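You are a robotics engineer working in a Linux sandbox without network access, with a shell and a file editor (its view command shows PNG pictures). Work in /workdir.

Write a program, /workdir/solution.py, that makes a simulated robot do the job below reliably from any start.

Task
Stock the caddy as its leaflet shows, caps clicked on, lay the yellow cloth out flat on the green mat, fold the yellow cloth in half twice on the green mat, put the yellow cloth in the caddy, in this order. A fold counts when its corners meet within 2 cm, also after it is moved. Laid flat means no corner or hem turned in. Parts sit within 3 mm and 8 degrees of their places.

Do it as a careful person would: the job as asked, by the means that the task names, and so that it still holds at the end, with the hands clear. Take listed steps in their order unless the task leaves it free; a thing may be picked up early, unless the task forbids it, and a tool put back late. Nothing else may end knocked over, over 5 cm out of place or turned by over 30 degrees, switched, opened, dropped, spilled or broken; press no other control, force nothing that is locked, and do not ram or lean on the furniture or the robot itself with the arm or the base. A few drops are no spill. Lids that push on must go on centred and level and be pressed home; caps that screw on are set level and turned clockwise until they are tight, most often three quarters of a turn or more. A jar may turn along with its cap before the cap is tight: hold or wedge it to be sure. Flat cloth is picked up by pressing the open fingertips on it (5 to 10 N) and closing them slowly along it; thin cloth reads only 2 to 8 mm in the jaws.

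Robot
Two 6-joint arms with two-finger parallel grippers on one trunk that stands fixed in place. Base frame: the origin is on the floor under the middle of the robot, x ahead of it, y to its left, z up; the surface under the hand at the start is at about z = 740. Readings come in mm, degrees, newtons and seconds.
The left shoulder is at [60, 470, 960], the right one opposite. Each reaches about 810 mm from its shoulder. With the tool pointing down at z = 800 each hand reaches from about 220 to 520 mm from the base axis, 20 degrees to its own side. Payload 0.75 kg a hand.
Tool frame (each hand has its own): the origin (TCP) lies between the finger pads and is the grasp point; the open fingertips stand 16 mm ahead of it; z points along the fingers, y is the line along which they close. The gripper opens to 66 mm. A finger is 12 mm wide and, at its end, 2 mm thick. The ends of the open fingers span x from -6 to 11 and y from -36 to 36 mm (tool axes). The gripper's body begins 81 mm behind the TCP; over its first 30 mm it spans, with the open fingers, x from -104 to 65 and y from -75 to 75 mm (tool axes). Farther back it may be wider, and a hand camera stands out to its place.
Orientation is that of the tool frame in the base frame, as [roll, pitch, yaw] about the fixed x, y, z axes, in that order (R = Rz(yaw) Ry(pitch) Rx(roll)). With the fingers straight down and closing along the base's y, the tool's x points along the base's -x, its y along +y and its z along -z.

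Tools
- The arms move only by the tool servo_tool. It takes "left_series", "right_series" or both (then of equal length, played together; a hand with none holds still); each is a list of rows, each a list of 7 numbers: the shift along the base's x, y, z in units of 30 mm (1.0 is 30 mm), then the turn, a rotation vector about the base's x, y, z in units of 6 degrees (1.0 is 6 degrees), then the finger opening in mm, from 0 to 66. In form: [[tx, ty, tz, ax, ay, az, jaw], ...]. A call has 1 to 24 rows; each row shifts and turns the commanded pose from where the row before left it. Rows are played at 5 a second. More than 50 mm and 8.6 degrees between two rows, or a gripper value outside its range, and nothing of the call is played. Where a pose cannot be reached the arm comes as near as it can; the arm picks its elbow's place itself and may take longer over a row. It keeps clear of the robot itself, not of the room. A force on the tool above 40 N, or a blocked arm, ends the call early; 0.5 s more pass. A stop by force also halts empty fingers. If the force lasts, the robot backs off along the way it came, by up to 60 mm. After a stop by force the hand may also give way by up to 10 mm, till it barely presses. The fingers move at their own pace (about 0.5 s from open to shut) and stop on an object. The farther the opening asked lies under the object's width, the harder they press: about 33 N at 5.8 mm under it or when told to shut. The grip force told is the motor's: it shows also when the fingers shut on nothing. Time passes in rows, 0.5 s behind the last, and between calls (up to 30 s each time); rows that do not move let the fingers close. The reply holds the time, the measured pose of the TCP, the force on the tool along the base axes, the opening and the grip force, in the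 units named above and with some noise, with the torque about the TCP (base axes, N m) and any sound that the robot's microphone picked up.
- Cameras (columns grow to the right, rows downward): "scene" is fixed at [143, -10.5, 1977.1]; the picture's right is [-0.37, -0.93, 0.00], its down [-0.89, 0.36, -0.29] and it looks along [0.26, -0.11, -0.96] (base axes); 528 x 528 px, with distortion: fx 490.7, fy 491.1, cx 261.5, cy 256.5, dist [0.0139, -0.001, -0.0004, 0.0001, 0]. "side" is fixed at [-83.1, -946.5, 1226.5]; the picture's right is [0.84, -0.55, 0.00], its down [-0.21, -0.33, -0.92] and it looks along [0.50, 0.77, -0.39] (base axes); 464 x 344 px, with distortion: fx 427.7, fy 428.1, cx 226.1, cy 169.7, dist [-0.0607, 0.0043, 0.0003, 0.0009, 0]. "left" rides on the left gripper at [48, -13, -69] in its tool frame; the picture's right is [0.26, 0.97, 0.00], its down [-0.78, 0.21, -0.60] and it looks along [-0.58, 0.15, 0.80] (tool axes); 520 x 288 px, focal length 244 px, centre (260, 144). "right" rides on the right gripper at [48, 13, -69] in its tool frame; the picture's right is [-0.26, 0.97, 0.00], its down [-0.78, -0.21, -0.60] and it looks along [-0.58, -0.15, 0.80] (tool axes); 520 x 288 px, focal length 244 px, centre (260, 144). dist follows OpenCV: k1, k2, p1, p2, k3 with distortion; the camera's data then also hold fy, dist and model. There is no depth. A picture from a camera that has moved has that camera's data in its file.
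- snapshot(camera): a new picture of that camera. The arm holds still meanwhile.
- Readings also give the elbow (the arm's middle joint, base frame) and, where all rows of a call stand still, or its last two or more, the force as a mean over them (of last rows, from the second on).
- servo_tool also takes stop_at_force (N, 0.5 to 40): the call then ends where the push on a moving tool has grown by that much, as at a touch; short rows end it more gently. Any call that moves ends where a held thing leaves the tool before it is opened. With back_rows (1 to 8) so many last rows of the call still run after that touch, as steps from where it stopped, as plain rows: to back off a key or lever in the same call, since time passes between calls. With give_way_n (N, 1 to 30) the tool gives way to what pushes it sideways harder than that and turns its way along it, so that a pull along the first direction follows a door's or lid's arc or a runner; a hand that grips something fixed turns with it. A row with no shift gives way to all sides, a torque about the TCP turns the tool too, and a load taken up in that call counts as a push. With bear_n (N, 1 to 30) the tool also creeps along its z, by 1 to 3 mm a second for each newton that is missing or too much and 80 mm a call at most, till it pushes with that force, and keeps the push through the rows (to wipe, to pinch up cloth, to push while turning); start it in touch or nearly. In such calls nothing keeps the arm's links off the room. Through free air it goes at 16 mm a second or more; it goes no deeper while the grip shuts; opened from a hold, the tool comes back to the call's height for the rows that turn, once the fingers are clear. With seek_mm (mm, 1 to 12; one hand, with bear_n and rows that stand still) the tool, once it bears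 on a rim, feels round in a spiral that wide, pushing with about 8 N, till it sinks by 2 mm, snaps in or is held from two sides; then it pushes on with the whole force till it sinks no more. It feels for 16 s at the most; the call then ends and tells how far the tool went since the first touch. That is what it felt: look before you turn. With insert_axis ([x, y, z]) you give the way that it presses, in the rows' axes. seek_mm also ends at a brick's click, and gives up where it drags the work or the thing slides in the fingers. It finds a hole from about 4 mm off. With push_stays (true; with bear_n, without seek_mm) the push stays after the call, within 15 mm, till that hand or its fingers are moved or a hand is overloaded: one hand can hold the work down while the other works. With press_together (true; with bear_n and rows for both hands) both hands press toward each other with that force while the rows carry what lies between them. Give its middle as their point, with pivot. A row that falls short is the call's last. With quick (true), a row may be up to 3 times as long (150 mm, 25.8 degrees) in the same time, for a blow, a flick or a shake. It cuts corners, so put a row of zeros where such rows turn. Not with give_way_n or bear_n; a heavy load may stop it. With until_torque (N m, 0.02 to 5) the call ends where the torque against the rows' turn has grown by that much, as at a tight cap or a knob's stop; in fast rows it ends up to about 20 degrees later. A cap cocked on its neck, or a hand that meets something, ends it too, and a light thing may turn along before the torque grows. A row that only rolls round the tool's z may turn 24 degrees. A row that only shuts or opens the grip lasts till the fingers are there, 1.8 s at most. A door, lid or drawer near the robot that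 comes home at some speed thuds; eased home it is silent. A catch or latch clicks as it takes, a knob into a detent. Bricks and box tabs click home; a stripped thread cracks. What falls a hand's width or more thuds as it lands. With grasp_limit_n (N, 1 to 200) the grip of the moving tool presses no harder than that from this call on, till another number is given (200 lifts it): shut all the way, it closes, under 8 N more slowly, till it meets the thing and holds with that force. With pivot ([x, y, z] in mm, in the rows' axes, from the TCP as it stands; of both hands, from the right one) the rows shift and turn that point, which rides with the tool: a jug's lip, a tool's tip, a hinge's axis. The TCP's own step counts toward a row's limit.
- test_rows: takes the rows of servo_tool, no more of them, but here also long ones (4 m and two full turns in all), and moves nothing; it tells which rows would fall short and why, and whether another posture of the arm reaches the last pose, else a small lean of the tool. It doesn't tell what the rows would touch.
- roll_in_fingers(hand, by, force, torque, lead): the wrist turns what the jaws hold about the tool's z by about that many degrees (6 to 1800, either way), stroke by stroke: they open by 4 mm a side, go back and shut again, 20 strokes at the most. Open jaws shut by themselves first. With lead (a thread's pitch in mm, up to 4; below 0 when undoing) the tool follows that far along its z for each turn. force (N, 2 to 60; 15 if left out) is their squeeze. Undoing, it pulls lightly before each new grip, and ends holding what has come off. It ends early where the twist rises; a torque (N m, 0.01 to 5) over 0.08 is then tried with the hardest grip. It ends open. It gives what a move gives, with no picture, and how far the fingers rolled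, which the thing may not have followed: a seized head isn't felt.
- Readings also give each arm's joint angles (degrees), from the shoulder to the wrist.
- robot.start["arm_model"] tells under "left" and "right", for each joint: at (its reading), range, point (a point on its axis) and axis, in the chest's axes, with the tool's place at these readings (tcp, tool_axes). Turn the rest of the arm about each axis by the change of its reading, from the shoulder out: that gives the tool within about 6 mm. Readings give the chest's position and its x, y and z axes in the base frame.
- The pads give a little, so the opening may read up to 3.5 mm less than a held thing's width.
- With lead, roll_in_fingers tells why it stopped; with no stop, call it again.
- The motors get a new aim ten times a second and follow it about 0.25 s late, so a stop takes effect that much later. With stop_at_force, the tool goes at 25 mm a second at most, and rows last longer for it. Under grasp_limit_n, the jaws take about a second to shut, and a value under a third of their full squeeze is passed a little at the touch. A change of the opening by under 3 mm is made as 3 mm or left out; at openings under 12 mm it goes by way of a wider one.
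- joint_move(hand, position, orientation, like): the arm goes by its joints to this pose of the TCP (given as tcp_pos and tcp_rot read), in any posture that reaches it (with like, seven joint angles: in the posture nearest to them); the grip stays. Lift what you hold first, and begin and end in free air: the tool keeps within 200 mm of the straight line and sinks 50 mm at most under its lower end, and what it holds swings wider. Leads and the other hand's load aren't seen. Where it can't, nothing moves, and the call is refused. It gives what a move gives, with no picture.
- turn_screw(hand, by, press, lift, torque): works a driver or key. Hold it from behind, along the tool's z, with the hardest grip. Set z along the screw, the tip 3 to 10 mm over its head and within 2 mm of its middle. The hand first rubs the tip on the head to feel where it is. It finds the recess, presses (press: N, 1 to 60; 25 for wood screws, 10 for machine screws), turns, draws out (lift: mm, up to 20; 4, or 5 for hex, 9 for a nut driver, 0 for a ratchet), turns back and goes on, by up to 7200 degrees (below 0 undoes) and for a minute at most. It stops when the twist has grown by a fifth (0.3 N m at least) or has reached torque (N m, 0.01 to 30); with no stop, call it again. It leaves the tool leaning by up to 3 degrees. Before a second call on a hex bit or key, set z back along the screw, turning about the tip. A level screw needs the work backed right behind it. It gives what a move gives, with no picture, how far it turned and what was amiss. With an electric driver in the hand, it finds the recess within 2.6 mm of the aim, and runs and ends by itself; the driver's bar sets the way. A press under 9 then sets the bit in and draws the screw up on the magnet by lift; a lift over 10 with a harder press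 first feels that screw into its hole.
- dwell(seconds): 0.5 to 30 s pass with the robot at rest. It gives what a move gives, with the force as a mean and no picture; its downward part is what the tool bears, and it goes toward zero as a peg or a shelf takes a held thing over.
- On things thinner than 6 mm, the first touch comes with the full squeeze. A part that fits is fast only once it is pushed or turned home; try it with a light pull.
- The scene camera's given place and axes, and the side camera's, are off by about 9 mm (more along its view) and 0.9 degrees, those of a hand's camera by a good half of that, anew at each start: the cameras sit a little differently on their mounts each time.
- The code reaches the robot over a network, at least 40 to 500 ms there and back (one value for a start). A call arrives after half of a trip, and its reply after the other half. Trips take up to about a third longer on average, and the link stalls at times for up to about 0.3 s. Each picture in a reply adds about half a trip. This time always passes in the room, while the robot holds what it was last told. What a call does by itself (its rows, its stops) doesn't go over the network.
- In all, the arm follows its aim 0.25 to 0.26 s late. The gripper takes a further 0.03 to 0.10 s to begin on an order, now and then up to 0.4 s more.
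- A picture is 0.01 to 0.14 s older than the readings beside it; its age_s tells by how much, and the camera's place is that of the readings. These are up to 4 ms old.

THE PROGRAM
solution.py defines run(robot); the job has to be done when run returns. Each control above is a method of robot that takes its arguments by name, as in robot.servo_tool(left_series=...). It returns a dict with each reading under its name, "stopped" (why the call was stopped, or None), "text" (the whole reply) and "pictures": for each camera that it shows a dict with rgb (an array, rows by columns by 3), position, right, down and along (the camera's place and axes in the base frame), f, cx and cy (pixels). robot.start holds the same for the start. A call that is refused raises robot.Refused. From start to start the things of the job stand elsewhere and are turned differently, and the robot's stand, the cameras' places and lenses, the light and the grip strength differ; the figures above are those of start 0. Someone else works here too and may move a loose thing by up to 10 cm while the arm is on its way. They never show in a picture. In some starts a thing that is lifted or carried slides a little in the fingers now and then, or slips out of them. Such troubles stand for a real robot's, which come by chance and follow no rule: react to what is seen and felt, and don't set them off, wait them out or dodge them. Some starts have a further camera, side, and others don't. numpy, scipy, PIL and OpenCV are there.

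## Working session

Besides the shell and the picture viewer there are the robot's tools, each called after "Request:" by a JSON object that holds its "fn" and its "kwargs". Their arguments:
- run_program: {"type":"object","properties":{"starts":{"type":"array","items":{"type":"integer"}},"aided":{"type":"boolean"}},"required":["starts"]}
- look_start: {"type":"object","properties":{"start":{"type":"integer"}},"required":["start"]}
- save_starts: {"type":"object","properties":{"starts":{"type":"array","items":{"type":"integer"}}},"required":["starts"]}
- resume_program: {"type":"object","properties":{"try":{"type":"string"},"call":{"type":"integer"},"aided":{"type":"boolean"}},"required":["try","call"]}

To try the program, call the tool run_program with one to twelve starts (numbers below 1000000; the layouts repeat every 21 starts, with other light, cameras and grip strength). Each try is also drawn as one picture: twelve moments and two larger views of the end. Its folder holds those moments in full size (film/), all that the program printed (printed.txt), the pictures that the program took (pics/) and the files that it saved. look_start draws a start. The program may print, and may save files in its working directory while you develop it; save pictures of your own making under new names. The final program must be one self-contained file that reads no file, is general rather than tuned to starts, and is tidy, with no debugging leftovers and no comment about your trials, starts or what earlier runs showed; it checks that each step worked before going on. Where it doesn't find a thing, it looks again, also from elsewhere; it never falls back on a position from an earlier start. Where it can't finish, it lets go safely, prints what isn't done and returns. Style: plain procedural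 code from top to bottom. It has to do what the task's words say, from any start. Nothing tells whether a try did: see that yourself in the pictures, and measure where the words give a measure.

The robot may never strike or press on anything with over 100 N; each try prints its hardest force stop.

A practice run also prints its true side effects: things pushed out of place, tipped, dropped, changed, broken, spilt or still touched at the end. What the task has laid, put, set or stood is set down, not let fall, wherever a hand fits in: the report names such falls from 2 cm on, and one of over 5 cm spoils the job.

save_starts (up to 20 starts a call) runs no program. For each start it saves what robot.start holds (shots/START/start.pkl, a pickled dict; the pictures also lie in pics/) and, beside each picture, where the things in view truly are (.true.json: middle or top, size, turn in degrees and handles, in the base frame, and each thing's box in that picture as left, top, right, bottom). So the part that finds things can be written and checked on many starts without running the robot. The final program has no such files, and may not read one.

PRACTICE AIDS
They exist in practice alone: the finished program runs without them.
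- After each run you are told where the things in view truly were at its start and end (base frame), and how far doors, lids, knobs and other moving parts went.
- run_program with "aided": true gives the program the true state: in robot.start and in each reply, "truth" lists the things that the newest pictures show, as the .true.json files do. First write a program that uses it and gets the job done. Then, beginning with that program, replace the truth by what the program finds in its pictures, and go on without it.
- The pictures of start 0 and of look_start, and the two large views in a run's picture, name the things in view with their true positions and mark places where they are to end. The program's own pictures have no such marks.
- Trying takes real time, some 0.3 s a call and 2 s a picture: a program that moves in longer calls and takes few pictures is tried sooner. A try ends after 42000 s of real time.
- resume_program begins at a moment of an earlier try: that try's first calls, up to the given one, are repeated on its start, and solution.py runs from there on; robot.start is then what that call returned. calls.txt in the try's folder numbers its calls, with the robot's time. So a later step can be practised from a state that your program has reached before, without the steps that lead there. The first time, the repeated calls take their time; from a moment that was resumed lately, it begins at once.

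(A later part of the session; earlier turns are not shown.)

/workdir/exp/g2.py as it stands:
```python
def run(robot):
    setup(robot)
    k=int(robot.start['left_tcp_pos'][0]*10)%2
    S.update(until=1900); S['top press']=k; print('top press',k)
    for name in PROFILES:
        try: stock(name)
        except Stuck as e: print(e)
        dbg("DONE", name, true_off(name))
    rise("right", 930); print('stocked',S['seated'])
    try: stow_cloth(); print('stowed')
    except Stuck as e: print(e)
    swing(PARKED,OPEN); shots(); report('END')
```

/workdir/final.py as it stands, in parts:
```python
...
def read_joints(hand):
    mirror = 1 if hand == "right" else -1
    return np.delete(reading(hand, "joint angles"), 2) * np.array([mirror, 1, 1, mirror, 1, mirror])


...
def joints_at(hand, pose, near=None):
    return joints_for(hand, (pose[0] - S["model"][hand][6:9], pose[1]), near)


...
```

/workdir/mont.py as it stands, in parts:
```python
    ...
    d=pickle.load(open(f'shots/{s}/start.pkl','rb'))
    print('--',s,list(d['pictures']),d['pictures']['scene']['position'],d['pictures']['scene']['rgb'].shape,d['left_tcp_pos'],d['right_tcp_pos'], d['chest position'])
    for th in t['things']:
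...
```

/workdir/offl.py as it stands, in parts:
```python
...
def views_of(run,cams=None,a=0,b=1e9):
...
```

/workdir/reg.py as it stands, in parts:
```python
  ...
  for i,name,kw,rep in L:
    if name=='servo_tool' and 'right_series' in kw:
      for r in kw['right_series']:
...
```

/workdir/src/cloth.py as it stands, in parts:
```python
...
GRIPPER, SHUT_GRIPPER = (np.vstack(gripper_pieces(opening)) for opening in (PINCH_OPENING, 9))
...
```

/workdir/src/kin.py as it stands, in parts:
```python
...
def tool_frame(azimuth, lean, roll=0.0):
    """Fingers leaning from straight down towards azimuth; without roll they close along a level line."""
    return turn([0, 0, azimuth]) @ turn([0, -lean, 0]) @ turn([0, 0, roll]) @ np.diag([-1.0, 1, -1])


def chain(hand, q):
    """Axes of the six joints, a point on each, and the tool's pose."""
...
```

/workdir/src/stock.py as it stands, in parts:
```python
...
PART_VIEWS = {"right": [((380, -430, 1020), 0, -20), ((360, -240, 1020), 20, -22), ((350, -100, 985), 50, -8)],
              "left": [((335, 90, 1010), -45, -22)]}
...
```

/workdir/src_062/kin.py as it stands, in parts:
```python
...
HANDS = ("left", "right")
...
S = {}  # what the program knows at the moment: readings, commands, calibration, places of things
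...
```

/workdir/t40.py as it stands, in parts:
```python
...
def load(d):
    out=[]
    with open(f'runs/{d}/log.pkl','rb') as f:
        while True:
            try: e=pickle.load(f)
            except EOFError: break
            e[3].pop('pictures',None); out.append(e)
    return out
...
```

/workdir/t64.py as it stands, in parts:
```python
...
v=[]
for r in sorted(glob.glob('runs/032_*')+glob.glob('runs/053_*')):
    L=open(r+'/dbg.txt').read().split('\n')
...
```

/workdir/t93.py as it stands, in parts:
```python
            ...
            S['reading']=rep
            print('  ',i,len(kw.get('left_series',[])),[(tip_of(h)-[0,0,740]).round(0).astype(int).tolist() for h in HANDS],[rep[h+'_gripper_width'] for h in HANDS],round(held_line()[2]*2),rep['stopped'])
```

```bash
cd /workdir; for s in 84 85 102; do grep -n "STOP" runs/062_start$s/dbg.txt | grep -v "held thing" | cut -c1-260; done; grep -n -B3 -A6 "^\[8[34][0-9] 12[0-9][0-9]s\] STOP" runs/062_start84/dbg.txt | cut -c1-220; cat t90.py; cat offl.py | head -80
```

```text
5:[30 37s] STOP None [('left hand out of reach, approached as far as the arm can', 'row 7 (row 7: joint 5 at its end (1 is at the shoulder); short by 4.0 mm and 1.0 degrees)')]
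250:[614 918s] STOP None [('left hand out of reach, approached as far as the arm can', 'row 8 (row 8: the arm would meet the other arm; short by 11.0 mm and 2.0 degrees)')]
251:[616 920s] STOP None [('left hand out of reach, approached as far as the arm can', 'row 1 (row 1: the arm would meet the other arm; short by 20.0 mm and 1.0 degrees)')]
252:[617 921s] STOP None [('left hand out of reach, approached as far as the arm can', 'row 1 (row 1: the arm would meet the other arm; short by 35.0 mm and 1.0 degrees)')]
253:[618 922s] STOP stopped in row 3 (left hand): the force on the tool passed its limit at 40 N (the readings are from after the stop) (hand on the other arm); the commanded pose is now the measured one []
322:[843 1280s] STOP None [('right hand out of reach, approached as far as the arm can', 'row 1 (row 1: the arm is stretched; short by 5.0 mm and 0.0 degrees)')]
5:[30 38s] STOP stopped in row 6 (left hand): the force on the tool passed its limit at 40 N (the readings are from after the stop); the commanded pose is now the measured one []
162:[303 425s] STOP None [('right hand out of reach, approached as far as the arm can', 'row 4 (row 4: the arm is stretched; short by 8.0 mm and 0.0 degrees)')]
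244:[568 842s] STOP None [('right hand out of reach, approached as far as the arm can', 'row 2 (row 2: the arm is stretched; short by 24.0 mm and 0.0 degrees)')]
364:[946 1456s] STOP None [('right hand out of reach, approached as far as the arm can', 'row 4 (row 4: the arm is stretched; short by 23.0 mm and 0.0 degrees)')]
5:[30 50s] STOP None [('left hand out of reach, approached as far as the arm can', 'row 7 (row 7: joint 5 at its end (1 is at the shoulder); short by 11.0 mm and 3.0 degrees)')]
389:[748 1394s] STOP None [('right hand out of reach, approached as far as the arm can', 'row 2 (row 2: the arm is stretched; short by 24.0 mm and 1.0 degrees)')]
319-[827 1243s] see 0 [[547, -253, 747], [546, -242, 748], [543, -263, 751], [542, -250, 747]] 0.27 767.0 [65.9, 66.0]
320-[827 1243s]   area 0.32 flaw 12.2 [160. 176. 150. 175.] 140.0 [17.  6.  4. 10.]
321-[835 1264s] pinch [('right', array([ 475.6, -268.9,  746.4]), 4.2)]
322:[843 1280s] STOP None [('right hand out of reach, approached as far as the arm can', 'row 1 (row 1: the arm is stretched; short by 5.0 mm and 0.0 degrees)')]
323-[849 1287s] see 1 [[405, 52, 741], [393, 67, 741], [407, 77, 747], [318, -3, 751]] 0.21 780.0 [65.9, 66.0]
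324-[849 1287s]   area 0.2 flaw 13.2 [139. 151. 107. 133.] 84.0 [ 4. 13. 18.  6.]
325-[849 1287s]   grips [('left', array([351.,   4.]), -47)]
326-[852 1293s] lost 0
327-[858 1304s] pinch [('left', array([345.7,  -6.6, 745.4]), 7.9)]
328-[868 1326s] see 2 [[447, 26, 742], [365, 208, 746], [366, 230, 741], [450, 26, 742]] 0.3 790.0 [66.0, 66.0]
from offl import *
import sys,re,ast,json
for run in sys.argv[1:]:
    txt=open(run+'/dbg.txt').read().split('\n')
    ev=[]
    for l in txt:
        m=re.match(r'\[(\d+) \d+s\] (see \d+|FOLD1) (\[\[.*\]\]) ([\d.]+)',l)
        if m and (float(m[4])>0.95 or m[2]=='FOLD1'): ev.append((int(m[1]),m[2],np.array(ast.literal_eval(m[3]),float)))
    if not ev: continue
    V,_=views_of(run,['left','right','scene'])
    print(run,np.round(json.load(open(run+'/pics/000_scene.json'))['position']))
    for n,tag,T in ev[:7]:
        vs=[v for v in V if v['n']<=n]
        k=max(i for i,v in enumerate(vs) if v['name']=='scene');vs=vs[k:]
        out=[]
        for use in (vs,vs[1:]):
            ch=cloth_chart(use,at(T.mean(0),TABLE),(2,) if tag!='FOLD1' else (6,));o=outline_of(ch);c,fl=rectangle_of(o)
            tips,g=corner_tips(o,c)
            err=np.array([c[np.linalg.norm((c-t)[:,:2],axis=1).argmin()][:2]-t[:2] for t in T])
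            out.append('a%.2f fl%4.1f %s g%s sh%s'%(area_of(ch),fl,sides_of(c).round().astype(int),g.round().astype(int),np.median(err,0).round().astype(int)))
        print('  ',n,tag,len(vs),' | '.join(out))
# offline helpers: load the source modules without a robot
from dev import *
import os
def dbg(*a):
    if not QUIET: print(*a)
QUIET=True
for m in ('kin','cam','motion','calib','survey','parts','stock','cloth','fold','main'):
    if os.path.exists(f'/workdir/src/{m}.py'): exec(open(f'/workdir/src/{m}.py').read())
class FakeRobot:
    Refused=RuntimeError
    def __init__(s,start): s.start=start
    def snapshot(s,camera): return {'pictures':{camera:s.pic}}
def view_of(p):
    S['reading']=p['read'];S['robot'].pic=p
    v=look(p['cam']);v['n']=p['n'];v['truth']=p.get('truth');return v
def fresh(run):
    L=load(run);begin(FakeRobot(L[0][3]));return L
def dots(im,px,c=(255,0,255),r=1):
    for u in np.reshape(px,(-1,2)):
        if abs(u).max()<2000: cv2.circle(im,(int(u[0]*16),int(u[1]*16)),int(r*16),c,-1,cv2.LINE_AA,4)
    return im
def views_of(run,cams=None,a=0,b=1e9):
    L=fresh(run);st=[]
    with open(run+'/state.pkl','rb') as f:
        while True:
            try: st.append(pickle.load(f))
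            except EOFError: break
    rb=S['robot'];S.update(st[-1][1][0]);S['robot']=rb
    return [view_of(p) for p in pics(run,cams) if a<=p['n']<=b and p['read'] is not None],st[-1][1][1]

def on_plane(view, pixels, z):
    d = rays(view, pixels)
    return view["t"] + d * (z - view["t"][2]) / np.minimum(d[..., 2:], -1e-3)

def rays(view, pixels):
    seen = (np.asarray(pixels, float) - view["centre"]) / view["f"]
    xy = seen
    for _ in range(4):
        r2 = (xy**2).sum(-1, keepdims=True)
        xy = seen / (1 + view["k"][0] * r2 + view["k"][1] * r2**2)
    d = np.concatenate([xy, np.ones_like(xy[..., :1])], -1) @ view["R"].T
    return d / np.linalg.norm(d, axis=-1, keepdims=True)
```

```bash
cd /workdir && ls runs/062_start84 runs/062_start85; sed -n 1,12p runs/062_start85/dbg.txt | cut -c1-250; sed -n 240,258p runs/062_start84/dbg.txt | cut -c1-250; grep -l "other arm)" runs/*/dbg.txt; grep -c "passed its limit" runs/05[0-9]*/dbg.txt runs/06*/dbg.txt | grep -v ":0"
```

```text
runs/062_start84:
calls.txt
dbg.txt
film
film.png
log.pkl
pics
printed.txt
solution.py
state.pkl

runs/062_start85:
calls.txt
dbg.txt
film
film.png
log.pkl
pics
printed.txt
solution.py
state.pkl
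[2 2s] first sight scene [(array([ 471., -259.,   -2.]), np.float32(0.76)), (array([ 475., -259.,   -2.]), np.float32(0.96)), (array([ 471., -259.,    0.]), np.float32(0.95)), (array([ 471., -259.,    0.]), np.float32(0.6))]
[4 5s] first sight right [(array([ 508., -252.,    0.]), np.float32(0.78)), (array([ 524., -255.,    2.]), np.float32(0.92)), (array([ 508., -255.,    2.]), np.float32(0.92)), (array([ 509., -255.,    2.]), np.float32(0.56))]
[14 15s] calib right [ 0.  -0.   0.1  2.   2.4  0.1 -0.   0.  -1.4 -0.4 -0.1 -0.2  2.6 -0.5  0.2] [ 487.7 -255.1    0.8] [162 136 123 151 140 174] [169 136 125 152 141 175] [0.98, 1.0, 1.02]
[29 34s] calib left [-0.8 -0.1  0.6  4.1  2.4  3.3 -7.4 -2.1 -1.7  0.3  0.6 -0.6 -2.5 -3.1 -6.8] [ 487.7 -255.1    0.8] [161 123 141 139] [162 125 143 139] [0.99, 0.98, 1.03]
[30 38s] STOP stopped in row 6 (left hand): the force on the tool passed its limit at 40 N (the readings are from after the stop); the commanded pose is now the measured one []
[33 41s] scene [  0.4  -0.1  -1.   -4.6   4.2 -10.5] [183, 178, 173] 239.74246501508412 [ 487.7 -255.1    0.8]
[33 41s] seen bottle [ 401.7 -439.7  -21.5] 0.45 0.78
[33 41s] seen tube [ 500.  -407.5    7. ] 0.61 0.88
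[33 41s] seen brush [ 310.1 -201.3   17.3] 0.62 0.81
[33 41s] seen puffer [389.2  46.8 -20.5] 0.55 0.63
[33 41s] seen lid [ 314.  -145.   -46.7] 0.69 0.84
[33 41s] seen cap [315.  -24.   11.5] 0.8 0.8
[598 891s]   area 0 flaw 9.8 [144. 305. 162. 303.] [[284.0, -36.0], [428.0, -41.0], [440.0, 263.0], [279.0, 266.0]] [-1. -5.  6. -3.]
[598 891s] fold: AGAIN
[603 898s] see 0 [[436, 252, 741], [426, -42, 748], [421, -30, 741], [400, 266, 742]] 0.53 755.0 [66.0, 66.0]
[603 898s]   area 0.55 flaw 9.7 [144. 304. 163. 304.] 139.0 [ 6.  3.  9. 10.]
[603 898s]   hem 12 True
[603 898s]   grips [('left', array([404., 241.]), -90), ('right', array([391., -19.]), 94)]
[606 902s] lost 0
[612 914s] pinch [('left', array([401.1, 236.5, 741.7]), 13.0), ('right', array([395. , -15.6, 742.9]), 2.5)]
[613 916s] STOP stopped in row 4 (left hand): the held thing left the tool; the commanded pose is now the measured one []
[613 916s] fold: dropped [2.0, 2.5]
[614 918s] STOP None [('left hand out of reach, approached as far as the arm can', 'row 8 (row 8: the arm would meet the other arm; short by 11.0 mm and 2.0 degrees)')]
[616 920s] STOP None [('left hand out of reach, approached as far as the arm can', 'row 1 (row 1: the arm would meet the other arm; short by 20.0 mm and 1.0 degrees)')]
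[617 921s] STOP None [('left hand out of reach, approached as far as the arm can', 'row 1 (row 1: the arm would meet the other arm; short by 35.0 mm and 1.0 degrees)')]
[618 922s] STOP stopped in row 3 (left hand): the force on the tool passed its limit at 40 N (the readings are from after the stop) (hand on the other arm); the commanded pose is now the measured one []
[629 942s] see 1 [[486, 52, 741], [419, -125, 741], [439, -43, 741], [373, 222, 744]] 0.51 785.0 [65.7, 66.0]
[629 942s]   area 0.52 flaw 30.4 [148. 212. 235. 324.] 115.0 [12. 22.  7. 12.]
[629 942s]   hem 61 True
[629 942s]   grips [('left', array([486.,  53.]), -102), ('right', array([396., -93.]), 59)]
[632 946s] lost 0
runs/021_start1/dbg.txt
runs/022_start14/dbg.txt
runs/026_start6/dbg.txt
runs/053_start43/dbg.txt
runs/062_start84/dbg.txt
runs/050_start7/dbg.txt:1
runs/053_start43/dbg.txt:1
runs/053_start50/dbg.txt:4
runs/054_start64/dbg.txt:1
runs/054_start69/dbg.txt:1
runs/062_start84/dbg.txt:1
runs/062_start85/dbg.txt:1
runs/062_start95/dbg.txt:1
```

```bash
cd /workdir && grep -H "passed its limit" runs/05[034]*/dbg.txt runs/062*/dbg.txt | cut -c1-200; echo; grep -H "^\[\(2[0-9]\|3[0-9]\) .*STOP" runs/05[34]*/dbg.txt runs/062*/dbg.txt | cut -c1-230; cat dev.py | head -50
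```

```text
runs/050_start7/dbg.txt:[74 122s] STOP stopped in row 8 (left hand): the force on the tool passed its limit at 40 N (the readings are from after the stop); the commanded pose is now the measured one [
runs/053_start43/dbg.txt:[448 701s] STOP stopped in row 10 (right hand): the force on the tool passed its limit at 40 N (the readings are from after the stop) (hand on the other arm); the commanded po
runs/053_start50/dbg.txt:[385 459s] STOP stopped in row 1 (right hand): the force on the tool passed its limit at 40 N (the readings are from after the stop); the commanded pose is now the measured on
runs/053_start50/dbg.txt:[402 482s] STOP stopped in row 1 (right hand): the force on the tool passed its limit at 40 N (the readings are from after the stop); the commanded pose is now the measured on
runs/053_start50/dbg.txt:[419 503s] STOP stopped in row 1 (right hand): the force on the tool passed its limit at 41 N (the readings are from after the stop); the commanded pose is now the measured on
runs/053_start50/dbg.txt:[437 524s] STOP stopped in row 1 (right hand): the force on the tool passed its limit at 43 N (the readings are from after the stop); the commanded pose is now the measured on
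runs/054_start64/dbg.txt:[30 44s] STOP stopped in row 6 (left hand): the force on the tool passed its limit at 40 N (the readings are from after the stop); the commanded pose is now the measured one [
runs/054_start69/dbg.txt:[155 300s] STOP stopped in row 6 (left hand): the force on the tool passed its limit at 40 N (the readings are from after the stop); the commanded pose is now the measured one
runs/062_start84/dbg.txt:[618 922s] STOP stopped in row 3 (left hand): the force on the tool passed its limit at 40 N (the readings are from after the stop) (hand on the other arm); the commanded pose
runs/062_start85/dbg.txt:[30 38s] STOP stopped in row 6 (left hand): the force on the tool passed its limit at 40 N (the readings are from after the stop); the commanded pose is now the measured one [
runs/062_start95/dbg.txt:[350 443s] STOP stopped in row 5 (left hand): the force on the tool passed its limit at 40 N (the readings are from after the stop); the commanded pose is now the measured one

runs/053_start49/dbg.txt:[30 38s] STOP None [('left hand out of reach, approached as far as the arm can', 'row 7 (row 7: joint 5 at its end (1 is at the shoulder); short by 10.0 mm and 3.0 degrees)')]
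runs/053_start50/dbg.txt:[30 38s] STOP None [('left hand out of reach, approached as far as the arm can', 'row 6 (row 6: joint 5 at its end (1 is at the shoulder); short by 11.0 mm and 3.0 degrees)')]
runs/053_start58/dbg.txt:[30 38s] STOP None [('left hand out of reach, approached as far as the arm can', 'row 6 (row 6: joint 5 at its end (1 is at the shoulder); short by 7.0 mm and 2.0 degrees)')]
runs/054_start64/dbg.txt:[30 44s] STOP stopped in row 6 (left hand): the force on the tool passed its limit at 40 N (the readings are from after the stop); the commanded pose is now the measured one []
runs/054_start66/dbg.txt:[30 49s] STOP None [('left hand out of reach, approached as far as the arm can', 'row 7 (row 7: joint 5 at its end (1 is at the shoulder); short by 5.0 mm and 1.0 degrees)')]
runs/054_start79/dbg.txt:[30 39s] STOP None [('left hand out of reach, approached as far as the arm can', 'row 6 (row 6: joint 5 at its end (1 is at the shoulder); short by 11.0 mm and 3.0 degrees)')]
runs/054_start81/dbg.txt:[30 41s] STOP None [('left hand out of reach, approached as far as the arm can', 'row 7 (row 7: joint 5 at its end (1 is at the shoulder); short by 5.0 mm and 1.0 degrees)')]
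runs/062_start102/dbg.txt:[30 50s] STOP None [('left hand out of reach, approached as far as the arm can', 'row 7 (row 7: joint 5 at its end (1 is at the shoulder); short by 11.0 mm and 3.0 degrees)')]
runs/062_start84/dbg.txt:[30 37s] STOP None [('left hand out of reach, approached as far as the arm can', 'row 7 (row 7: joint 5 at its end (1 is at the shoulder); short by 4.0 mm and 1.0 degrees)')]
runs/062_start85/dbg.txt:[30 38s] STOP stopped in row 6 (left hand): the force on the tool passed its limit at 40 N (the readings are from after the stop); the commanded pose is now the measured one []
runs/062_start87/dbg.txt:[30 38s] STOP None [('left hand out of reach, approached as far as the arm can', 'row 7 (row 7: joint 5 at its end (1 is at the shoulder); short by 4.0 mm and 1.0 degrees)')]
runs/062_start93/dbg.txt:[30 39s] STOP None [('left hand out of reach, approached as far as the arm can', 'row 6 (row 6: joint 5 at its end (1 is at the shoulder); short by 12.0 mm and 3.0 degrees)')]
import pickle,glob,numpy as np,cv2
np.set_printoptions(precision=2,suppress=True,linewidth=200)
def rundir(n):
    return glob.glob('/workdir/runs/%03d_*'%int(n))[0] if str(n).isdigit() else n
def load(n):
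    out=[]
    with open(rundir(n)+'/log.pkl','rb') as f:
        while True:
            try: out.append(pickle.load(f))
            except Exception: break
    return out
def pics(n,cam=None):
    out=[];last=None
    for i,name,kw,rep in load(n):
        if 'time' in rep: last=rep
        for c,p in (rep.get('pictures') or {}).items():
            if cam is None or c in cam:
                p=dict(p);p['n']=i;p['cam']=c;p['read']=last;p['truth']=rep.get('truth');out.append(p)
    return out
def montage(ims,path,cols=3,scale=1,labels=None):
    o=[]
    h=max(i.shape[0] for i in ims);w=max(i.shape[1] for i in ims)
    for k,im in enumerate(ims):
        if im.ndim==2: im=np.dstack([im]*3)
        b=np.zeros((h,w,3),np.uint8);b[:im.shape[0],:im.shape[1]]=im
        b=cv2.resize(b,None,fx=scale,fy=scale,interpolation=cv2.INTER_CUBIC if scale>1 else cv2.INTER_AREA)
        b=np.ascontiguousarray(b[:,:,::-1])
        if labels: cv2.putText(b,str(labels[k]),(4,18),0,0.6,(255,0,255),2)
        o.append(b)
    while len(o)%cols:o.append(np.zeros_like(o[0]))
    cv2.imwrite(path,np.vstack([np.hstack(o[i:i+cols]) for i in range(0,len(o),cols)]),[cv2.IMWRITE_JPEG_QUALITY,92])
def up(p):
    return np.ascontiguousarray(p['rgb'][::-1,::-1]) if p['cam'] in('left','right') else p['rgb'].copy()
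def tr(p,name):
    for t in (p.get('truth') or []):
        if name in t['name']: return t
```

```bash
cd /workdir && for a in "053_start43 448" "062_start95 350" "054_start69 155" "050_start7 74"; do set -- $a; echo == $a; grep -B5 -A3 "^\[$2 .*passed its limit" runs/$1/dbg.txt | cut -c1-220; done; grep -H "would meet" runs/05[034]*/dbg.txt runs/062*/dbg.txt | cut -c1-220
cat > t99.py <<'E'
from offl import *
import glob
for run in sorted(glob.glob('runs/062_*')):
    V,_=views_of(run,['scene'],0,1)
    out=[]
    for h in HANDS:
        for place,az,lean in PART_VIEWS[h]:
            for aside in (0,40,-60):
                q=joints_at(h,(np.add(place,(0,aside,0)),tool_frame(az,lean)))-S['model'][h][:6]
                out.append(round(q[4]))
    L=load(run); mx={h:max((abs(r[h+'_joint angles'][5]),i) for i,_,_,r in L if 'time' in r and i!=30) for h in HANDS}
    print(run,out,mx)
print(L[0][3]['arm_model']['left'])
E
python3 t99.py
```

```text
== 053_start43 448
[438 680s] stretched 4 222
[447 697s] see 9 [[268, 161, 743], [485, 110, 741], [413, -147, 741], [302, -112, 741]] 0.68 777.0 [65.9, 65.9]
[447 697s]   area 0.71 flaw 18.6 [197. 307. 238. 267.] 168.0 [36. 21. 11. 19.]
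[447 697s]   hem 105 True
[447 697s]   grips [('left', array([453., 100.]), -130), ('right', array([285., 121.]), 27)]
[448 701s] STOP stopped in row 10 (right hand): the force on the tool passed its limit at 40 N (the readings are from after the stop) (hand on the other arm); the commanded pose is now the measured one []
[452 703s] lost 0
[458 719s] pinch [('left', array([452.7, 101.3, 738.7]), 3.1), ('right', array([279.5, 124.2, 743.2]), 0.0)]
[459 721s] STOP None [('right hand out of reach, approached as far as the arm can', "row 1 (row 1: the arm can't take that pose from this posture; short by 0.0 mm and 3.0 degrees)")]
== 062_start95 350
[332 416s] see 2 [[317, 288, 745], [530, 219, 743], [563, 2, 742], [376, 23, 741]] 0.75 770.0 [66.0, 66.0]
[332 416s]   area 0.77 flaw 34.1 [242. 283. 270. 253.] 228.0 [34.  6. 34.  4.]
[338 425s] slid [('left', array([1.8, 2.9, 1.4])), ('right', array([15.1, -4. ,  1.3]))]
[344 434s] see 3 [[282, 286, 747], [499, 220, 742], [559, 5, 741], [309, -5, 741]] 0.86 769.0 [65.7, 65.5]
[344 434s]   area 0.88 flaw 54.6 [274. 273. 296. 279.] 250.0 [21. 16. 55.  5.]
[350 443s] STOP stopped in row 5 (left hand): the force on the tool passed its limit at 40 N (the readings are from after the stop); the commanded pose is now the measured one []
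[350 443s] slid [('left', array([-39.4, -10.6,  -0.7]))]
[356 451s] see 4 [[282, 286, 747], [499, 220, 742], [559, 5, 741], [309, -5, 741]] 0.86 769.0 [66.0, 65.5]
[356 451s]   area 0.88 flaw 54.7 [273. 275. 296. 280.] 249.0 [23. 13. 55.  6.]
== 054_start69 155
[137 267s] see 4 [[336, 144, 741], [352, -90, 742], [640, -49, 741], [547, 162, 750]] 0.82 770.0 [66.0, 65.5]
[137 267s]   area 0.83 flaw 69.2 [298. 281. 279. 246.] 195.0 [ 7. 12. 75. 11.]
[143 280s] slid [('left', array([8.1, 5.4, 1.9])), ('right', array([ 3.7, -5.6, -1.3]))]
[149 288s] see 5 [[287, 162, 741], [301, -104, 742], [593, -75, 741], [516, 169, 748]] 0.89 757.0 [65.7, 66.0]
[149 288s]   area 0.92 flaw 58.5 [300. 289. 282. 278.] 208.0 [ 5. 10. 73. 11.]
[155 300s] STOP stopped in row 6 (left hand): the force on the tool passed its limit at 40 N (the readings are from after the stop); the commanded pose is now the measured one []
[155 300s] slid [('left', array([-36.3, -18.9,   1. ])), ('right', array([-31.4,  13.5,   0.8]))]
[161 310s] see 6 [[279, 155, 742], [325, -116, 742], [614, -71, 741], [516, 169, 747]] 0.9 755.0 [66.0, 66.0]
[161 310s]   area 0.93 flaw 58.1 [301. 293. 278. 285.] 207.0 [ 5.  8. 79. 10.]
== 050_start7 74
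[56 94s] see 2 [[357, -92, 741], [355, 180, 742], [576, 68, 767], [603, -73, 741]] 0.77 778.0 [65.8, 66.0] 
[56 94s]   area 0.79 flaw 31.4 [264. 245. 270. 277.]
[62 104s] slid [('left', array([2.8, 1.2, 0.2])), ('right', array([ 4.7, -5.4, -2.6]))]
[68 111s] see 3 [[308, -106, 741], [303, 192, 745], [532, 62, 743], [602, -85, 741]] 0.88 767.0 [66.0, 66.0] 
[68 111s]   area 0.91 flaw 30.3 [300. 244. 293. 303.]
[74 122s] STOP stopped in row 8 (left hand): the force on the tool passed its limit at 40 N (the readings are from after the stop); the commanded pose is now the measured one []
[74 122s] slid [('left', array([-23.5, -20.7,   1.1])), ('right', array([-13.1,  12.9,   0.7]))]
[80 130s] see 4 [[344, -123, 741], [316, 173, 745], [553, 56, 742], [635, -83, 741]] 0.87 766.0 [66.0, 66.0] 
[80 130s]   area 0.9 flaw 29.7 [302. 246. 283. 303.]
runs/054_start83/dbg.txt:[181 329s] STOP None [('right hand out of reach, approached as far as the arm can', 'row 14 (row 14: the arm would meet the other arm; short by 14.0 mm and 4.0 degrees)')]
runs/062_start84/dbg.txt:[614 918s] STOP None [('left hand out of reach, approached as far as the arm can', 'row 8 (row 8: the arm would meet the other arm; short by 11.0 mm and 2.0 degrees)')]
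runs/062_start84/dbg.txt:[616 920s] STOP None [('left hand out of reach, approached as far as the arm can', 'row 1 (row 1: the arm would meet the other arm; short by 20.0 mm and 1.0 degrees)')]
runs/062_start84/dbg.txt:[617 921s] STOP None [('left hand out of reach, approached as far as the arm can', 'row 1 (row 1: the arm would meet the other arm; short by 35.0 mm and 1.0 degrees)')]
runs/062_start101 [125, 117, 135, 101, 101, 101, 107, 109, 104, 95, 102, 90] {'left': (108.6, 631), 'right': (111.0, 13)}
runs/062_start102 [126, 117, 134, 105, 105, 105, 111, 113, 108, 99, 106, 93] {'left': (125.4, 31), 'right': (110.4, 17)}
runs/062_start84 [124, 116, 134, 100, 100, 100, 106, 108, 104, 95, 101, 89] {'left': (99.5, 362), 'right': (108.8, 13)}
runs/062_start85 [122, 113, 131, 99, 100, 99, 105, 107, 103, 94, 100, 88] {'left': (101.6, 780), 'right': (117.0, 13)}
runs/062_start87 [126, 117, 134, 102, 102, 102, 108, 110, 105, 96, 102, 90] {'left': (101.1, 567), 'right': (114.4, 13)}
runs/062_start89 [117, 112, 134, 102, 103, 102, 108, 110, 106, 97, 103, 91] {'left': (117.5, 241), 'right': (110.4, 36)}
runs/062_start92 [125, 115, 131, 101, 101, 101, 107, 109, 104, 95, 102, 89] {'left': (125.7, 161), 'right': (115.4, 13)}
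runs/062_start93 [128, 119, 135, 101, 102, 101, 107, 110, 105, 96, 102, 90] {'left': (104.0, 419), 'right': (125.3, 217)}
runs/062_start95 [122, 114, 133, 100, 100, 100, 106, 108, 104, 95, 101, 89] {'left': (96.7, 286), 'right': (111.1, 13)}
runs/062_start96 [125, 116, 133, 101, 101, 101, 107, 109, 104, 95, 102, 89] {'left': (101.9, 378), 'right': (112.5, 13)}
runs/062_start97 [119, 112, 132, 100, 100, 100, 106, 108, 104, 95, 101, 89] {'left': (103.0, 352), 'right': (115.1, 13)}
runs/062_start98 [122, 114, 132, 101, 101, 101, 107, 109, 105, 96, 102, 90] {'left': (103.7, 649), 'right': (121.2, 147)}
{'at': [60.02, 12.18, 0.0, 70.61, 0.19, 98.07, 59.84], 'range': [[-175.0, 175.0], [-104.0, 70.0], [0.0, 0.0], [2.0, 178.0], [-175.0, 175.0], [-105.0, 126.0], [-175.0, 175.0]], 'point': [[60.0, 470.0, -48.0], [60.0, 470.0, 0.0], [60.0, 470.0, 0.0], [120.7, 364.7, 280.7], [219.9, 192.9, 305.8], [269.5, 106.9, 318.3], [268.4, 108.1, 213.6]], 'axis': [[0.0, 0.0, -1.0], [0.8662, 0.4998, 0.0], [0.0, 0.0, 0.0], [0.8662, 0.4998, 0.0], [-0.4958, 0.8593, -0.1254], [0.8664, 0.4994, -0.0033], [0.0104, -0.0114, 0.9999]], 'slides': [False, False, False, False, False, False, False], 'tcp': [267.5, 109.2, 118.6], 'tool_axes': [[-1.0, 0.0026, 0.0096], [0.0027, 0.9999, 0.0114], [-0.0096, 0.0114, -0.9999]]}
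```

```bash
cd /workdir && for r in 062 054; do python3 cr.py $r $(ls -d runs/${r}_* | sed 's/.*start//') ; done > /tmp/all.txt 2>/dev/null; python3 - <<'E'
import re
L=open('/tmp/all.txt').read().split('\n')
for a,b in zip(L,L[1:]):
    if 'smooth' in a:
        g=re.search(r'g([\d/]+)',a)
        m=max(map(int,g[1].split('/'))) if g else 99
        if m>=21: print(re.sub(r' z\S+','',a)[:70].ljust(72),'->',re.sub(r' z\S+','',b)[8:90])
E
grep -n "^\[21[5-9] " runs/062_start93/dbg.txt | cut -c1-200; sed -n 214,220p runs/062_start93/calls.txt; sed -n 145,150p runs/062_start98/calls.txt;  grep -n "^\[14[0-9] " runs/062_start98/dbg.txt | cut -c1-200
```

```text
471 708s s10 0.91 a0.93 fl18 sd262 tp249 g25/5/6/21 smooth               ->  s11 0.97 a0.99 fl16 sd276 tp282 g9/5/5/17 smooth
393 677s s3 0.74 a0.76 smooth                                            ->  s4 0.84 a0.86 fl21 sd244 tp255 g20/21/8/5 L2.3 R2.5 LAY< same
428 747s s5 0.85 a0.87 fl14 sd256 tp251 g24/8/5/17 smooth                ->  s6 0.94 a0.97 fl11 sd285 tp279 g5/5/4/12 rub
321 465s s2 0.75 a0.76 smooth                                            ->  s3 0.79 a0.81 fl22 sd244 tp228 g9/24/11/26 L2.6 R2.2 LAY> same
296 419s s2 0.87 a0.9 fl49 sd265 tp210 g10/15/58/8 smooth                ->  s3 0.91 a0.95 fl50 sd271 tp222 g7/11/54/9 smooth
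308 437s s3 0.91 a0.95 fl50 sd271 tp222 g7/11/54/9 smooth                ->  s4 0.92 a0.96 fl52 sd277 tp227 g5/8/56/7 smooth
320 457s s4 0.92 a0.96 fl52 sd277 tp227 g5/8/56/7 smooth                 ->  s5 0.93 a0.97 fl50 sd280 tp221 g5/7/57/7 L2.7 R2.3 LAY< same
332 416s s2 0.75 a0.77 smooth                                            ->  s3 0.86 a0.88 fl55 sd273 tp250 g21/16/55/5 STOP smooth
344 434s s3 0.86 a0.88 fl55 sd273 tp250 g21/16/55/5 STOP smooth          ->  s4 0.86 a0.88 fl55 sd273 tp249 g23/13/55/6 smooth
356 451s s4 0.86 a0.88 fl55 sd273 tp249 g23/13/55/6 smooth               ->  s5 0.91 a0.94 fl56 sd273 tp244 g6/22/58/6 L5.2 R2.5 LAY< same
309 417s s3 0.78 a0.8 smooth                                             ->  s4 0.87 a0.89 fl8 sd245 tp229 g6/15/10/4 smooth
339 548s s4 0.86 a0.88 fl21 sd219 tp238 g9/21/9/5 smooth                 ->  s5 0.98 a1.02 fl5 sd290 tp283 g3/8/2/3 ironr20 ironl0
93 160s s2 0.79 a0.81 fl24 sd246 tp246 g9/7/25/3 smooth                  ->  s3 0.98 a0.99 fl11 sd279 tp273 g4/4/11/8 smooth
209 359s FOLD2 0.26 smooth smooth                                        ->  END 0.26
250 447s s12 0.88 a0.9 fl16 sd258 tp246 g3/21/7/9 smooth                 ->  s13 1.0 a1.03 fl15 sd293 tp280 g4/17/3/7 rub
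327 574s s20 0.87 a0.9 fl28 sd247 tp211 g28/11/20/12 smooth              ->  s21 0.98 a1.02 fl14 sd288 tp279 g7/7/15/3 rub
196 341s s7 0.79 a0.81 fl15 sd257 tp242 g12/25/15/12 smooth              ->  s8 0.92 a0.95 fl26 sd271 tp268 g7/12/27/7 smooth
208 359s s8 0.92 a0.95 fl26 sd271 tp268 g7/12/27/7 smooth                ->  s9 0.89 a0.91 fl30 sd275 tp260 g6/24/14/7 smooth
220 375s s9 0.89 a0.91 fl30 sd275 tp260 g6/24/14/7 smooth                ->  s10 0.97 a0.99 fl10 sd286 tp278 g5/13/6/3 rub
336 549s FOLD2 0.26 smooth smooth                                        ->  END 0.26
154 340s s4 0.79 a0.82 fl25 sd260 tp220 g29/13/6/9 smooth                ->  s5 0.94 a0.97 fl18 sd270 tp266 g19/9/18/7 smooth
137 267s s4 0.82 a0.83 fl69 sd246 tp195 g7/12/75/11 smooth               ->  s5 0.89 a0.92 fl58 sd278 tp208 g5/10/73/11 STOP smooth
149 288s s5 0.89 a0.92 fl58 sd278 tp208 g5/10/73/11 STOP smooth          ->  s6 0.9 a0.93 fl58 sd278 tp207 g5/8/79/10 smooth
161 310s s6 0.9 a0.93 fl58 sd278 tp207 g5/8/79/10 smooth                 ->  s7 0.95 a0.97 fl52 sd288 tp206 g3/15/76/8 rub
369 686s FOLD2 0.27 smooth smooth                                        ->  END 0.27
244 442s FOLD2 0.28 smooth smooth                                        ->  END 0.29
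200 364s s7 0.7 a0.73 smooth                                             ->  s8 0.78 a0.8 L4.2 R2.7
233 425s s9 0.82 a0.85 fl38 sd250 tp203 g42/8/3/16 smooth                ->  s10 0.92 a0.95 fl32 sd281 tp242 g37/4/3/7 smooth
245 444s s10 0.92 a0.95 fl32 sd281 tp242 g37/4/3/7 smooth                ->  s11 0.96 a0.99 fl11 sd282 tp274 g19/3/2/1 smooth
385 673s FOLD2 0.31 smooth smooth                                        ->  END 0.3
137 225s s4 0.77 a0.79 smooth                                            ->  s5 0.89 a0.92 fl21 sd267 tp267 g10/7/18/7 smooth
298 477s FOLD2 0.26 smooth smooth                                        ->  END 0.26
128 223s s3 0.92 a0.95 fl17 sd274 tp246 g10/21/10/14 smooth              ->  s4 0.96 a0.99 fl21 sd277 tp243 g4/28/12/6 smooth
140 242s s4 0.96 a0.99 fl21 sd277 tp243 g4/28/12/6 smooth                ->  s5 0.98 a1.01 fl27 sd290 tp258 g5/28/5/5 rub
169 290s s7 0.96 a0.99 fl17 sd278 tp258 g6/22/5/6 smooth                 ->  s8 0.99 a1.02 fl14 sd281 tp263 g8/16/5/4 L2.7 R4.2
161 293s s4 0.85 a0.87 fl19 sd250 tp251 g21/8/4/16 smooth                ->  s5 0.94 a0.97 fl19 sd278 tp265 g28/5/6/2 smooth
173 312s s5 0.94 a0.97 fl19 sd278 tp265 g28/5/6/2 smooth                 ->  s6 0.98 a1.01 fl24 sd290 tp263 g31/3/0/4 rub
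266 465s s12 0.91 a0.92 fl41 sd274 tp242 g6/19/5/42 smooth               ->  s13 0.98 a0.99 fl30 sd289 tp265 g6/14/4/32 rub
326 563s s17 0.99 a1.01 fl22 sd286 tp272 g6/14/2/24 smooth               ->  s18 0.97 a1.01 fl19 sd292 tp274 g7/17/2/20 smooth
156 285s s5 0.91 a0.94 fl14 sd263 tp251 g3/14/21/8 smooth                ->  s6 0.95 a0.98 fl8 sd275 tp262 g3/7/18/8 smooth
203 366s s8 0.75 a0.77 smooth                                            ->  s9 0.84 a0.87 fl18 sd251 tp248 g5/10/5/15 L10.7 R2.7 fold: dropped [0.0, 2.5]
398 695s FOLD2 0.26 smooth smooth                                        ->  END 0.26
141:[215 285s] DONE lid (array([0.5, 1.3]), 0.0, 0)
142:[217 289s] STOP None [('right hand out of reach, approached as far as the arm can', 'row 11 (row 11: joint 5 at its end (1 is at the shoulder); short by 11.0 mm and 2.0 degrees)')]
143:[218 289s] first cap [294.  -77.4  19.1] 0.93 0.94
144:[218 289s] plans [[1.5, 20.0, 14.2, 30.0, 22.0], [1.5, 20.0, 104.2, 30.0, 22.0]]
214 281.7 s servo_tool
215 285.3 s servo_tool
216 286.2 s servo_tool
217 289.1 s servo_tool
218 289.2 s snapshot
219 289.8 s test_rows
220 292.7 s servo_tool
145 208.3 s servo_tool
146 209.3 s servo_tool
147 212.4 s servo_tool
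148 212.8 s snapshot
149 213.6 s test_rows
150 215.6 s servo_tool
90:[142 199s] sight [ 0.   0.  -0.   0.2 -1.2  0.8 -0.   0.   0.  -0.   0.6  1.2  0.3  0.3 -0.4 -0.3  0.8  1.9  0.3 -0.1] 0.65 [338, 27] [17, 57] brush EST [ 0.2 -1.7 -0.5] 0 TRUE (array([-0.5,  0. ])
91:[145 208s] DONE brush (array([0.5, 0. ]), 0.0, 0)
92:[148 212s] first puffer [287.2   6.6   8.1] 0.78 1.0
93:[148 212s] plans [[1.1, 20.0, 64.5, 45.0, 41.4], [1.4, 14.0, 64.5, 45.0, 41.4]]
```

```bash
cd /workdir && cat > t100.py <<'E'
# least distance between the two arms along logged calls
from offl import *
import glob,sys
G=GRIPPER[::3]
def body(h,q):
    ax,pt,(p,R)=chain(h,q)
    return G@R.T+p, np.vstack([np.linspace(pt[2],pt[3],9),np.linspace(pt[3],p-110*R[:,2],4)])
def gap(ql,qr):
    (gl,al),(gr,ar)=body('left',ql),body('right',qr)
    d=lambda a,b:np.linalg.norm(a[:,None]-b,axis=2).min()
    return d(gl,gr),min(d(gl,ar),d(gr,al)),d(al,ar)
res=[]
for run in sorted(glob.glob('runs/062_*')+glob.glob('runs/054_*')+glob.glob('runs/053_*')):
    V,_=views_of(run,['scene'],0,1); L=[l for l in load(run) if 'time' in l[3]]
    def q(r,h): S['reading']=r; return read_joints(h)+S['model'][h][:6]
    for (i0,_,_,a),(i,n,kw,b) in zip(L,L[1:]):
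        if n!='servo_tool': continue
        if min(np.linalg.norm(np.subtract(r['left_tcp_pos'],r['right_tcp_pos'])) for r in (a,b))>420: continue
        qa=[q(a,h) for h in HANDS];qb=[q(b,h) for h in HANDS]
        g=np.array([gap(*[x+(y-x)*s for x,y in zip(qa,qb)]) for s in np.linspace(0,1,7)])
        res.append((min(g[:,0].min(),g[:,1].min()-40),run[5:],i,g.min(0).round(),g[0].round(),g[-1].round(),len(kw.get('left_series',[])),len(kw.get('right_series',[])),str(b['stopped'])[:40]))
res.sort(key=lambda r:r[0])
for r in res[:40]: print(*r)
print(len(res))
E
time python3 t100.py
```

```text
-16.423158433197777 053_start43 468 [  6.  24. 132.] [ 39. 112. 211.] [ 40. 140. 243.] 18 18 None
-15.688273292630818 054_start83 133 [  7.  24. 129.] [ 39. 113. 222.] [ 44. 137. 245.] 20 20 None
-5.574746145475103 054_start68 121 [  4.  34. 146.] [ 29. 117. 225.] [ 44. 151. 259.] 20 20 None
-4.955263175121026 054_start83 192 [  7.  35. 138.] [138.  73. 182.] [ 43. 150. 258.] 20 20 None
-4.057203967857141 053_start48 317 [  7.  36. 143.] [ 70.  56. 170.] [ 44. 146. 255.] 20 20 None
-3.1463510290274 062_start97 328 [  1.  37. 147.] [ 57. 129. 211.] [ 43. 146. 242.] 16 16 None
-1.728829046528645 053_start46 368 [  4.  38. 142.] [ 68. 101. 210.] [ 40. 144. 253.] 20 20 None
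1.5051344276795349 054_start64 134 [  2.  92. 199.] [ 48. 136. 242.] [ 46. 151. 260.] 16 16 None
1.6610021913238384 053_start57 434 [  4.  42. 146.] [101. 131. 246.] [ 46. 147. 255.] 19 19 None
1.7510513268339822 053_start47 261 [  2.  87. 180.] [ 93. 171. 262.] [ 50. 151. 252.] 17 17 None
1.8361780458397294 053_start61 293 [  2.  63. 160.] [ 80. 182. 267.] [ 55. 159. 255.] 17 17 None
2.2935474425432654 053_start43 621 [  2.  89. 194.] [  8.  90. 195.] [ 47. 112. 199.] 4 0 None
2.3741132871870008 054_start78 222 [  5.  42. 150.] [ 82. 145. 256.] [ 32. 130. 238.] 20 20 None
2.398057952104064 053_start61 314 [  2.  45. 155.] [ 47. 121. 232.] [ 49. 157. 262.] 20 20 None
2.436112652906742 062_start95 314 [  2.  65. 162.] [ 46. 107. 198.] [ 47. 143. 245.] 17 17 None
3.0694776517394273 054_start42 79 [  3.  59. 158.] [ 60. 153. 239.] [ 50. 147. 245.] 19 19 None
3.084481548033825 062_start98 322 [  3.  67. 177.] [ 48. 150. 247.] [ 38. 140. 245.] 20 20 None
3.148884384515873 062_start85 629 [  3. 101. 208.] [ 65. 169. 278.] [ 55. 160. 269.] 16 16 None
3.2136517306905423 053_start43 450 [  3.  47. 161.] [  6.  50. 161.] [ 47.  92. 199.] 0 4 None
3.388291603217626 054_start81 258 [  3.  96. 201.] [ 47. 152. 259.] [ 69. 175. 282.] 23 23 None
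3.566971465236782 054_start68 112 [  4.  82. 192.] [165. 274. 385.] [ 29. 118. 227.] 11 11 None
3.6085657742563195 054_start81 255 [  4.  51. 158.] [123. 163. 274.] [ 36. 138. 245.] 20 20 None
3.6489816246946956 062_start84 615 [  4.  52. 151.] [  4.  52. 151.] [  9.  60. 162.] 4 0 None
3.701224151036061 053_start58 363 [  4.  68. 176.] [ 54. 135. 235.] [ 38. 136. 243.] 20 20 None
3.8721423019697196 054_start83 136 [  4.  90. 189.] [ 52. 151. 259.] [ 71. 179. 283.] 23 23 None
4.175596968715575 062_start84 614 [  4.  52. 151.] [ 60. 166. 274.] [  4.  52. 151.] 13 0 None
4.263887001614938 053_start61 317 [  4.  99. 199.] [ 60. 168. 274.] [ 66. 173. 279.] 22 22 None
4.635813775523942 062_start101 458 [  5.  77. 182.] [ 94. 158. 270.] [ 45. 149. 257.] 20 20 None
4.640858315967797 053_start49 394 [  5.  64. 166.] [113. 167. 281.] [ 35. 130. 239.] 20 20 None
4.662093566418565 053_start47 402 [  5.  97. 206.] [ 64. 173. 280.] [ 61. 168. 278.] 22 22 None
4.748042249841097 062_start102 415 [  5.  70. 178.] [106. 169. 275.] [ 54. 162. 270.] 20 20 None
4.863509874073854 053_start49 372 [  5.  65. 172.] [ 41. 131. 236.] [ 38. 139. 243.] 16 16 None
4.910556157032214 062_start89 499 [  5. 101. 208.] [ 52. 161. 267.] [ 73. 181. 291.] 17 17 None
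4.9110052744768495 062_start87 363 [  6.  45. 152.] [ 86. 133. 249.] [ 44. 149. 257.] 20 20 None
5.097240007379299 053_start43 620 [  5.  90. 195.] [ 14.  90. 196.] [  8.  90. 195.] 2 0 None
5.171303594464482 053_start50 510 [  5.  98. 198.] [ 69. 164. 267.] [ 44. 136. 239.] 16 16 None
5.251924792020619 053_start61 773 [  5.  97. 199.] [ 50. 149. 253.] [ 53. 158. 260.] 17 17 None
5.309035903048866 054_start83 124 [  5.  68. 175.] [157. 270. 378.] [ 45.  93. 204.] 12 12 None
5.416616109767698 062_start101 388 [  5.  67. 169.] [ 54. 125. 219.] [ 40. 139. 239.] 24 24 None
5.585198123862419 053_start43 449 [  6.  50. 161.] [ 10. 104. 212.] [  6.  50. 161.] 3 0 None
8821
real	3m3.649s
user	2m47.731s
sys	0m2.516s
```

```bash
cd /workdir && python3 - <<'E'
s=open('t100.py').read()
s=s.replace("for (i0,_,_,a),(i,n,kw,b) in zip(L,L[1:]):","snap={l[0] for l in load(run) if l[1]=='snapshot'}\n    for (i0,_,_,a),(i,n,kw,b) in zip(L,L[1:]):")
s=s.replace("if n!='servo_tool': continue","if n!='servo_tool' or not (i+1 in snap or 'other arm' in str(b['text'])): continue")
s=s.replace("res[:40]","res[:25]").replace("sorted(glob.glob('runs/062_*')+glob.glob('runs/054_*')+glob.glob('runs/053_*'))","sorted(glob.glob('runs/062_*')+glob.glob('runs/053_*'))")
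open('t101.py','w').write(s)
E
time python3 t101.py
```

```text
3.2136517306905423 053_start43 450 [  3.  47. 161.] [  6.  50. 161.] [ 47.  92. 199.] 0 4 None
4.175596968715575 062_start84 614 [  4.  52. 151.] [ 60. 166. 274.] [  4.  52. 151.] 13 0 None
5.615646960495504 062_start84 618 [  6.  60. 162.] [  9.  60. 162.] [  6.  78. 181.] 10 0 stopped in row 3 (left hand): the force 
8.775327977334271 062_start84 617 [  9.  60. 162.] [  9.  60. 162.] [  9.  60. 162.] 4 0 None
8.835992211268504 062_start84 616 [  9.  60. 162.] [  9.  60. 162.] [  9.  60. 162.] 2 0 None
8.990432108347916 053_start61 305 [  9.  87. 198.] [157. 270. 378.] [ 51. 126. 238.] 11 11 None
9.788417208890175 053_start43 448 [ 10. 100. 212.] [153. 267. 375.] [ 10. 104. 212.] 10 10 stopped in row 10 (right hand): the forc
11.955034366040604 062_start87 354 [ 12. 100. 208.] [155. 268. 377.] [ 83. 122. 237.] 11 11 None
12.8461359275162 053_start57 425 [ 13.  91. 197.] [160. 273. 382.] [109. 126. 242.] 10 10 None
14.433751567415761 053_start48 299 [ 31.  54. 169.] [150. 263. 372.] [ 78.  54. 169.] 10 10 None
15.504775182442746 053_start58 385 [ 16. 128. 244.] [ 16. 128. 244.] [739. 816. 894.] 11 11 None
17.08735781368905 053_start46 359 [ 17.  81. 190.] [152. 264. 374.] [ 61. 101. 209.] 12 12 None
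19.05750677293562 062_start98 313 [ 19. 122. 233.] [152. 265. 374.] [ 50. 146. 246.] 12 12 None
21.855658649305084 053_start49 385 [ 22. 107. 216.] [155. 268. 377.] [119. 160. 270.] 12 12 None
22.644778187123965 062_start101 370 [ 23. 120. 219.] [161. 274. 383.] [ 53. 128. 223.] 15 15 None
23.085917667094826 053_start57 341 [ 23. 128. 240.] [156. 270. 378.] [ 60. 157. 259.] 12 12 None
26.754230513503853 053_start58 354 [ 27. 134. 236.] [151. 263. 372.] [ 60. 142. 243.] 11 11 None
27.65352063957857 062_start96 288 [ 28. 107. 218.] [155. 268. 377.] [ 49. 123. 229.] 11 11 None
28.44912560605889 053_start48 278 [ 28. 134. 242.] [156. 269. 378.] [ 59. 149. 255.] 11 11 None
29.194434540319033 062_start85 275 [ 29. 119. 229.] [157. 270. 379.] [ 57. 142. 254.] 10 10 None
30.270805299908904 053_start49 363 [ 30. 125. 233.] [158. 271. 381.] [ 47. 137. 244.] 9 9 None
30.459556517850825 062_start97 343 [ 30. 110. 222.] [159. 273. 381.] [ 57. 122. 233.] 11 11 None
31.132089307956157 053_start43 776 [ 31. 137. 250.] [ 94. 198. 307.] [ 74. 180. 287.] 16 16 None
31.599667414959416 053_start47 275 [ 32. 130. 234.] [167. 277. 389.] [ 45. 130. 235.] 10 10 None
32.25475275984727 062_start98 290 [ 32. 128. 236.] [153. 267. 375.] [ 54. 128. 236.] 9 9 None
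1440
real	0m42.002s
user	0m36.942s
sys	0m1.902s
```

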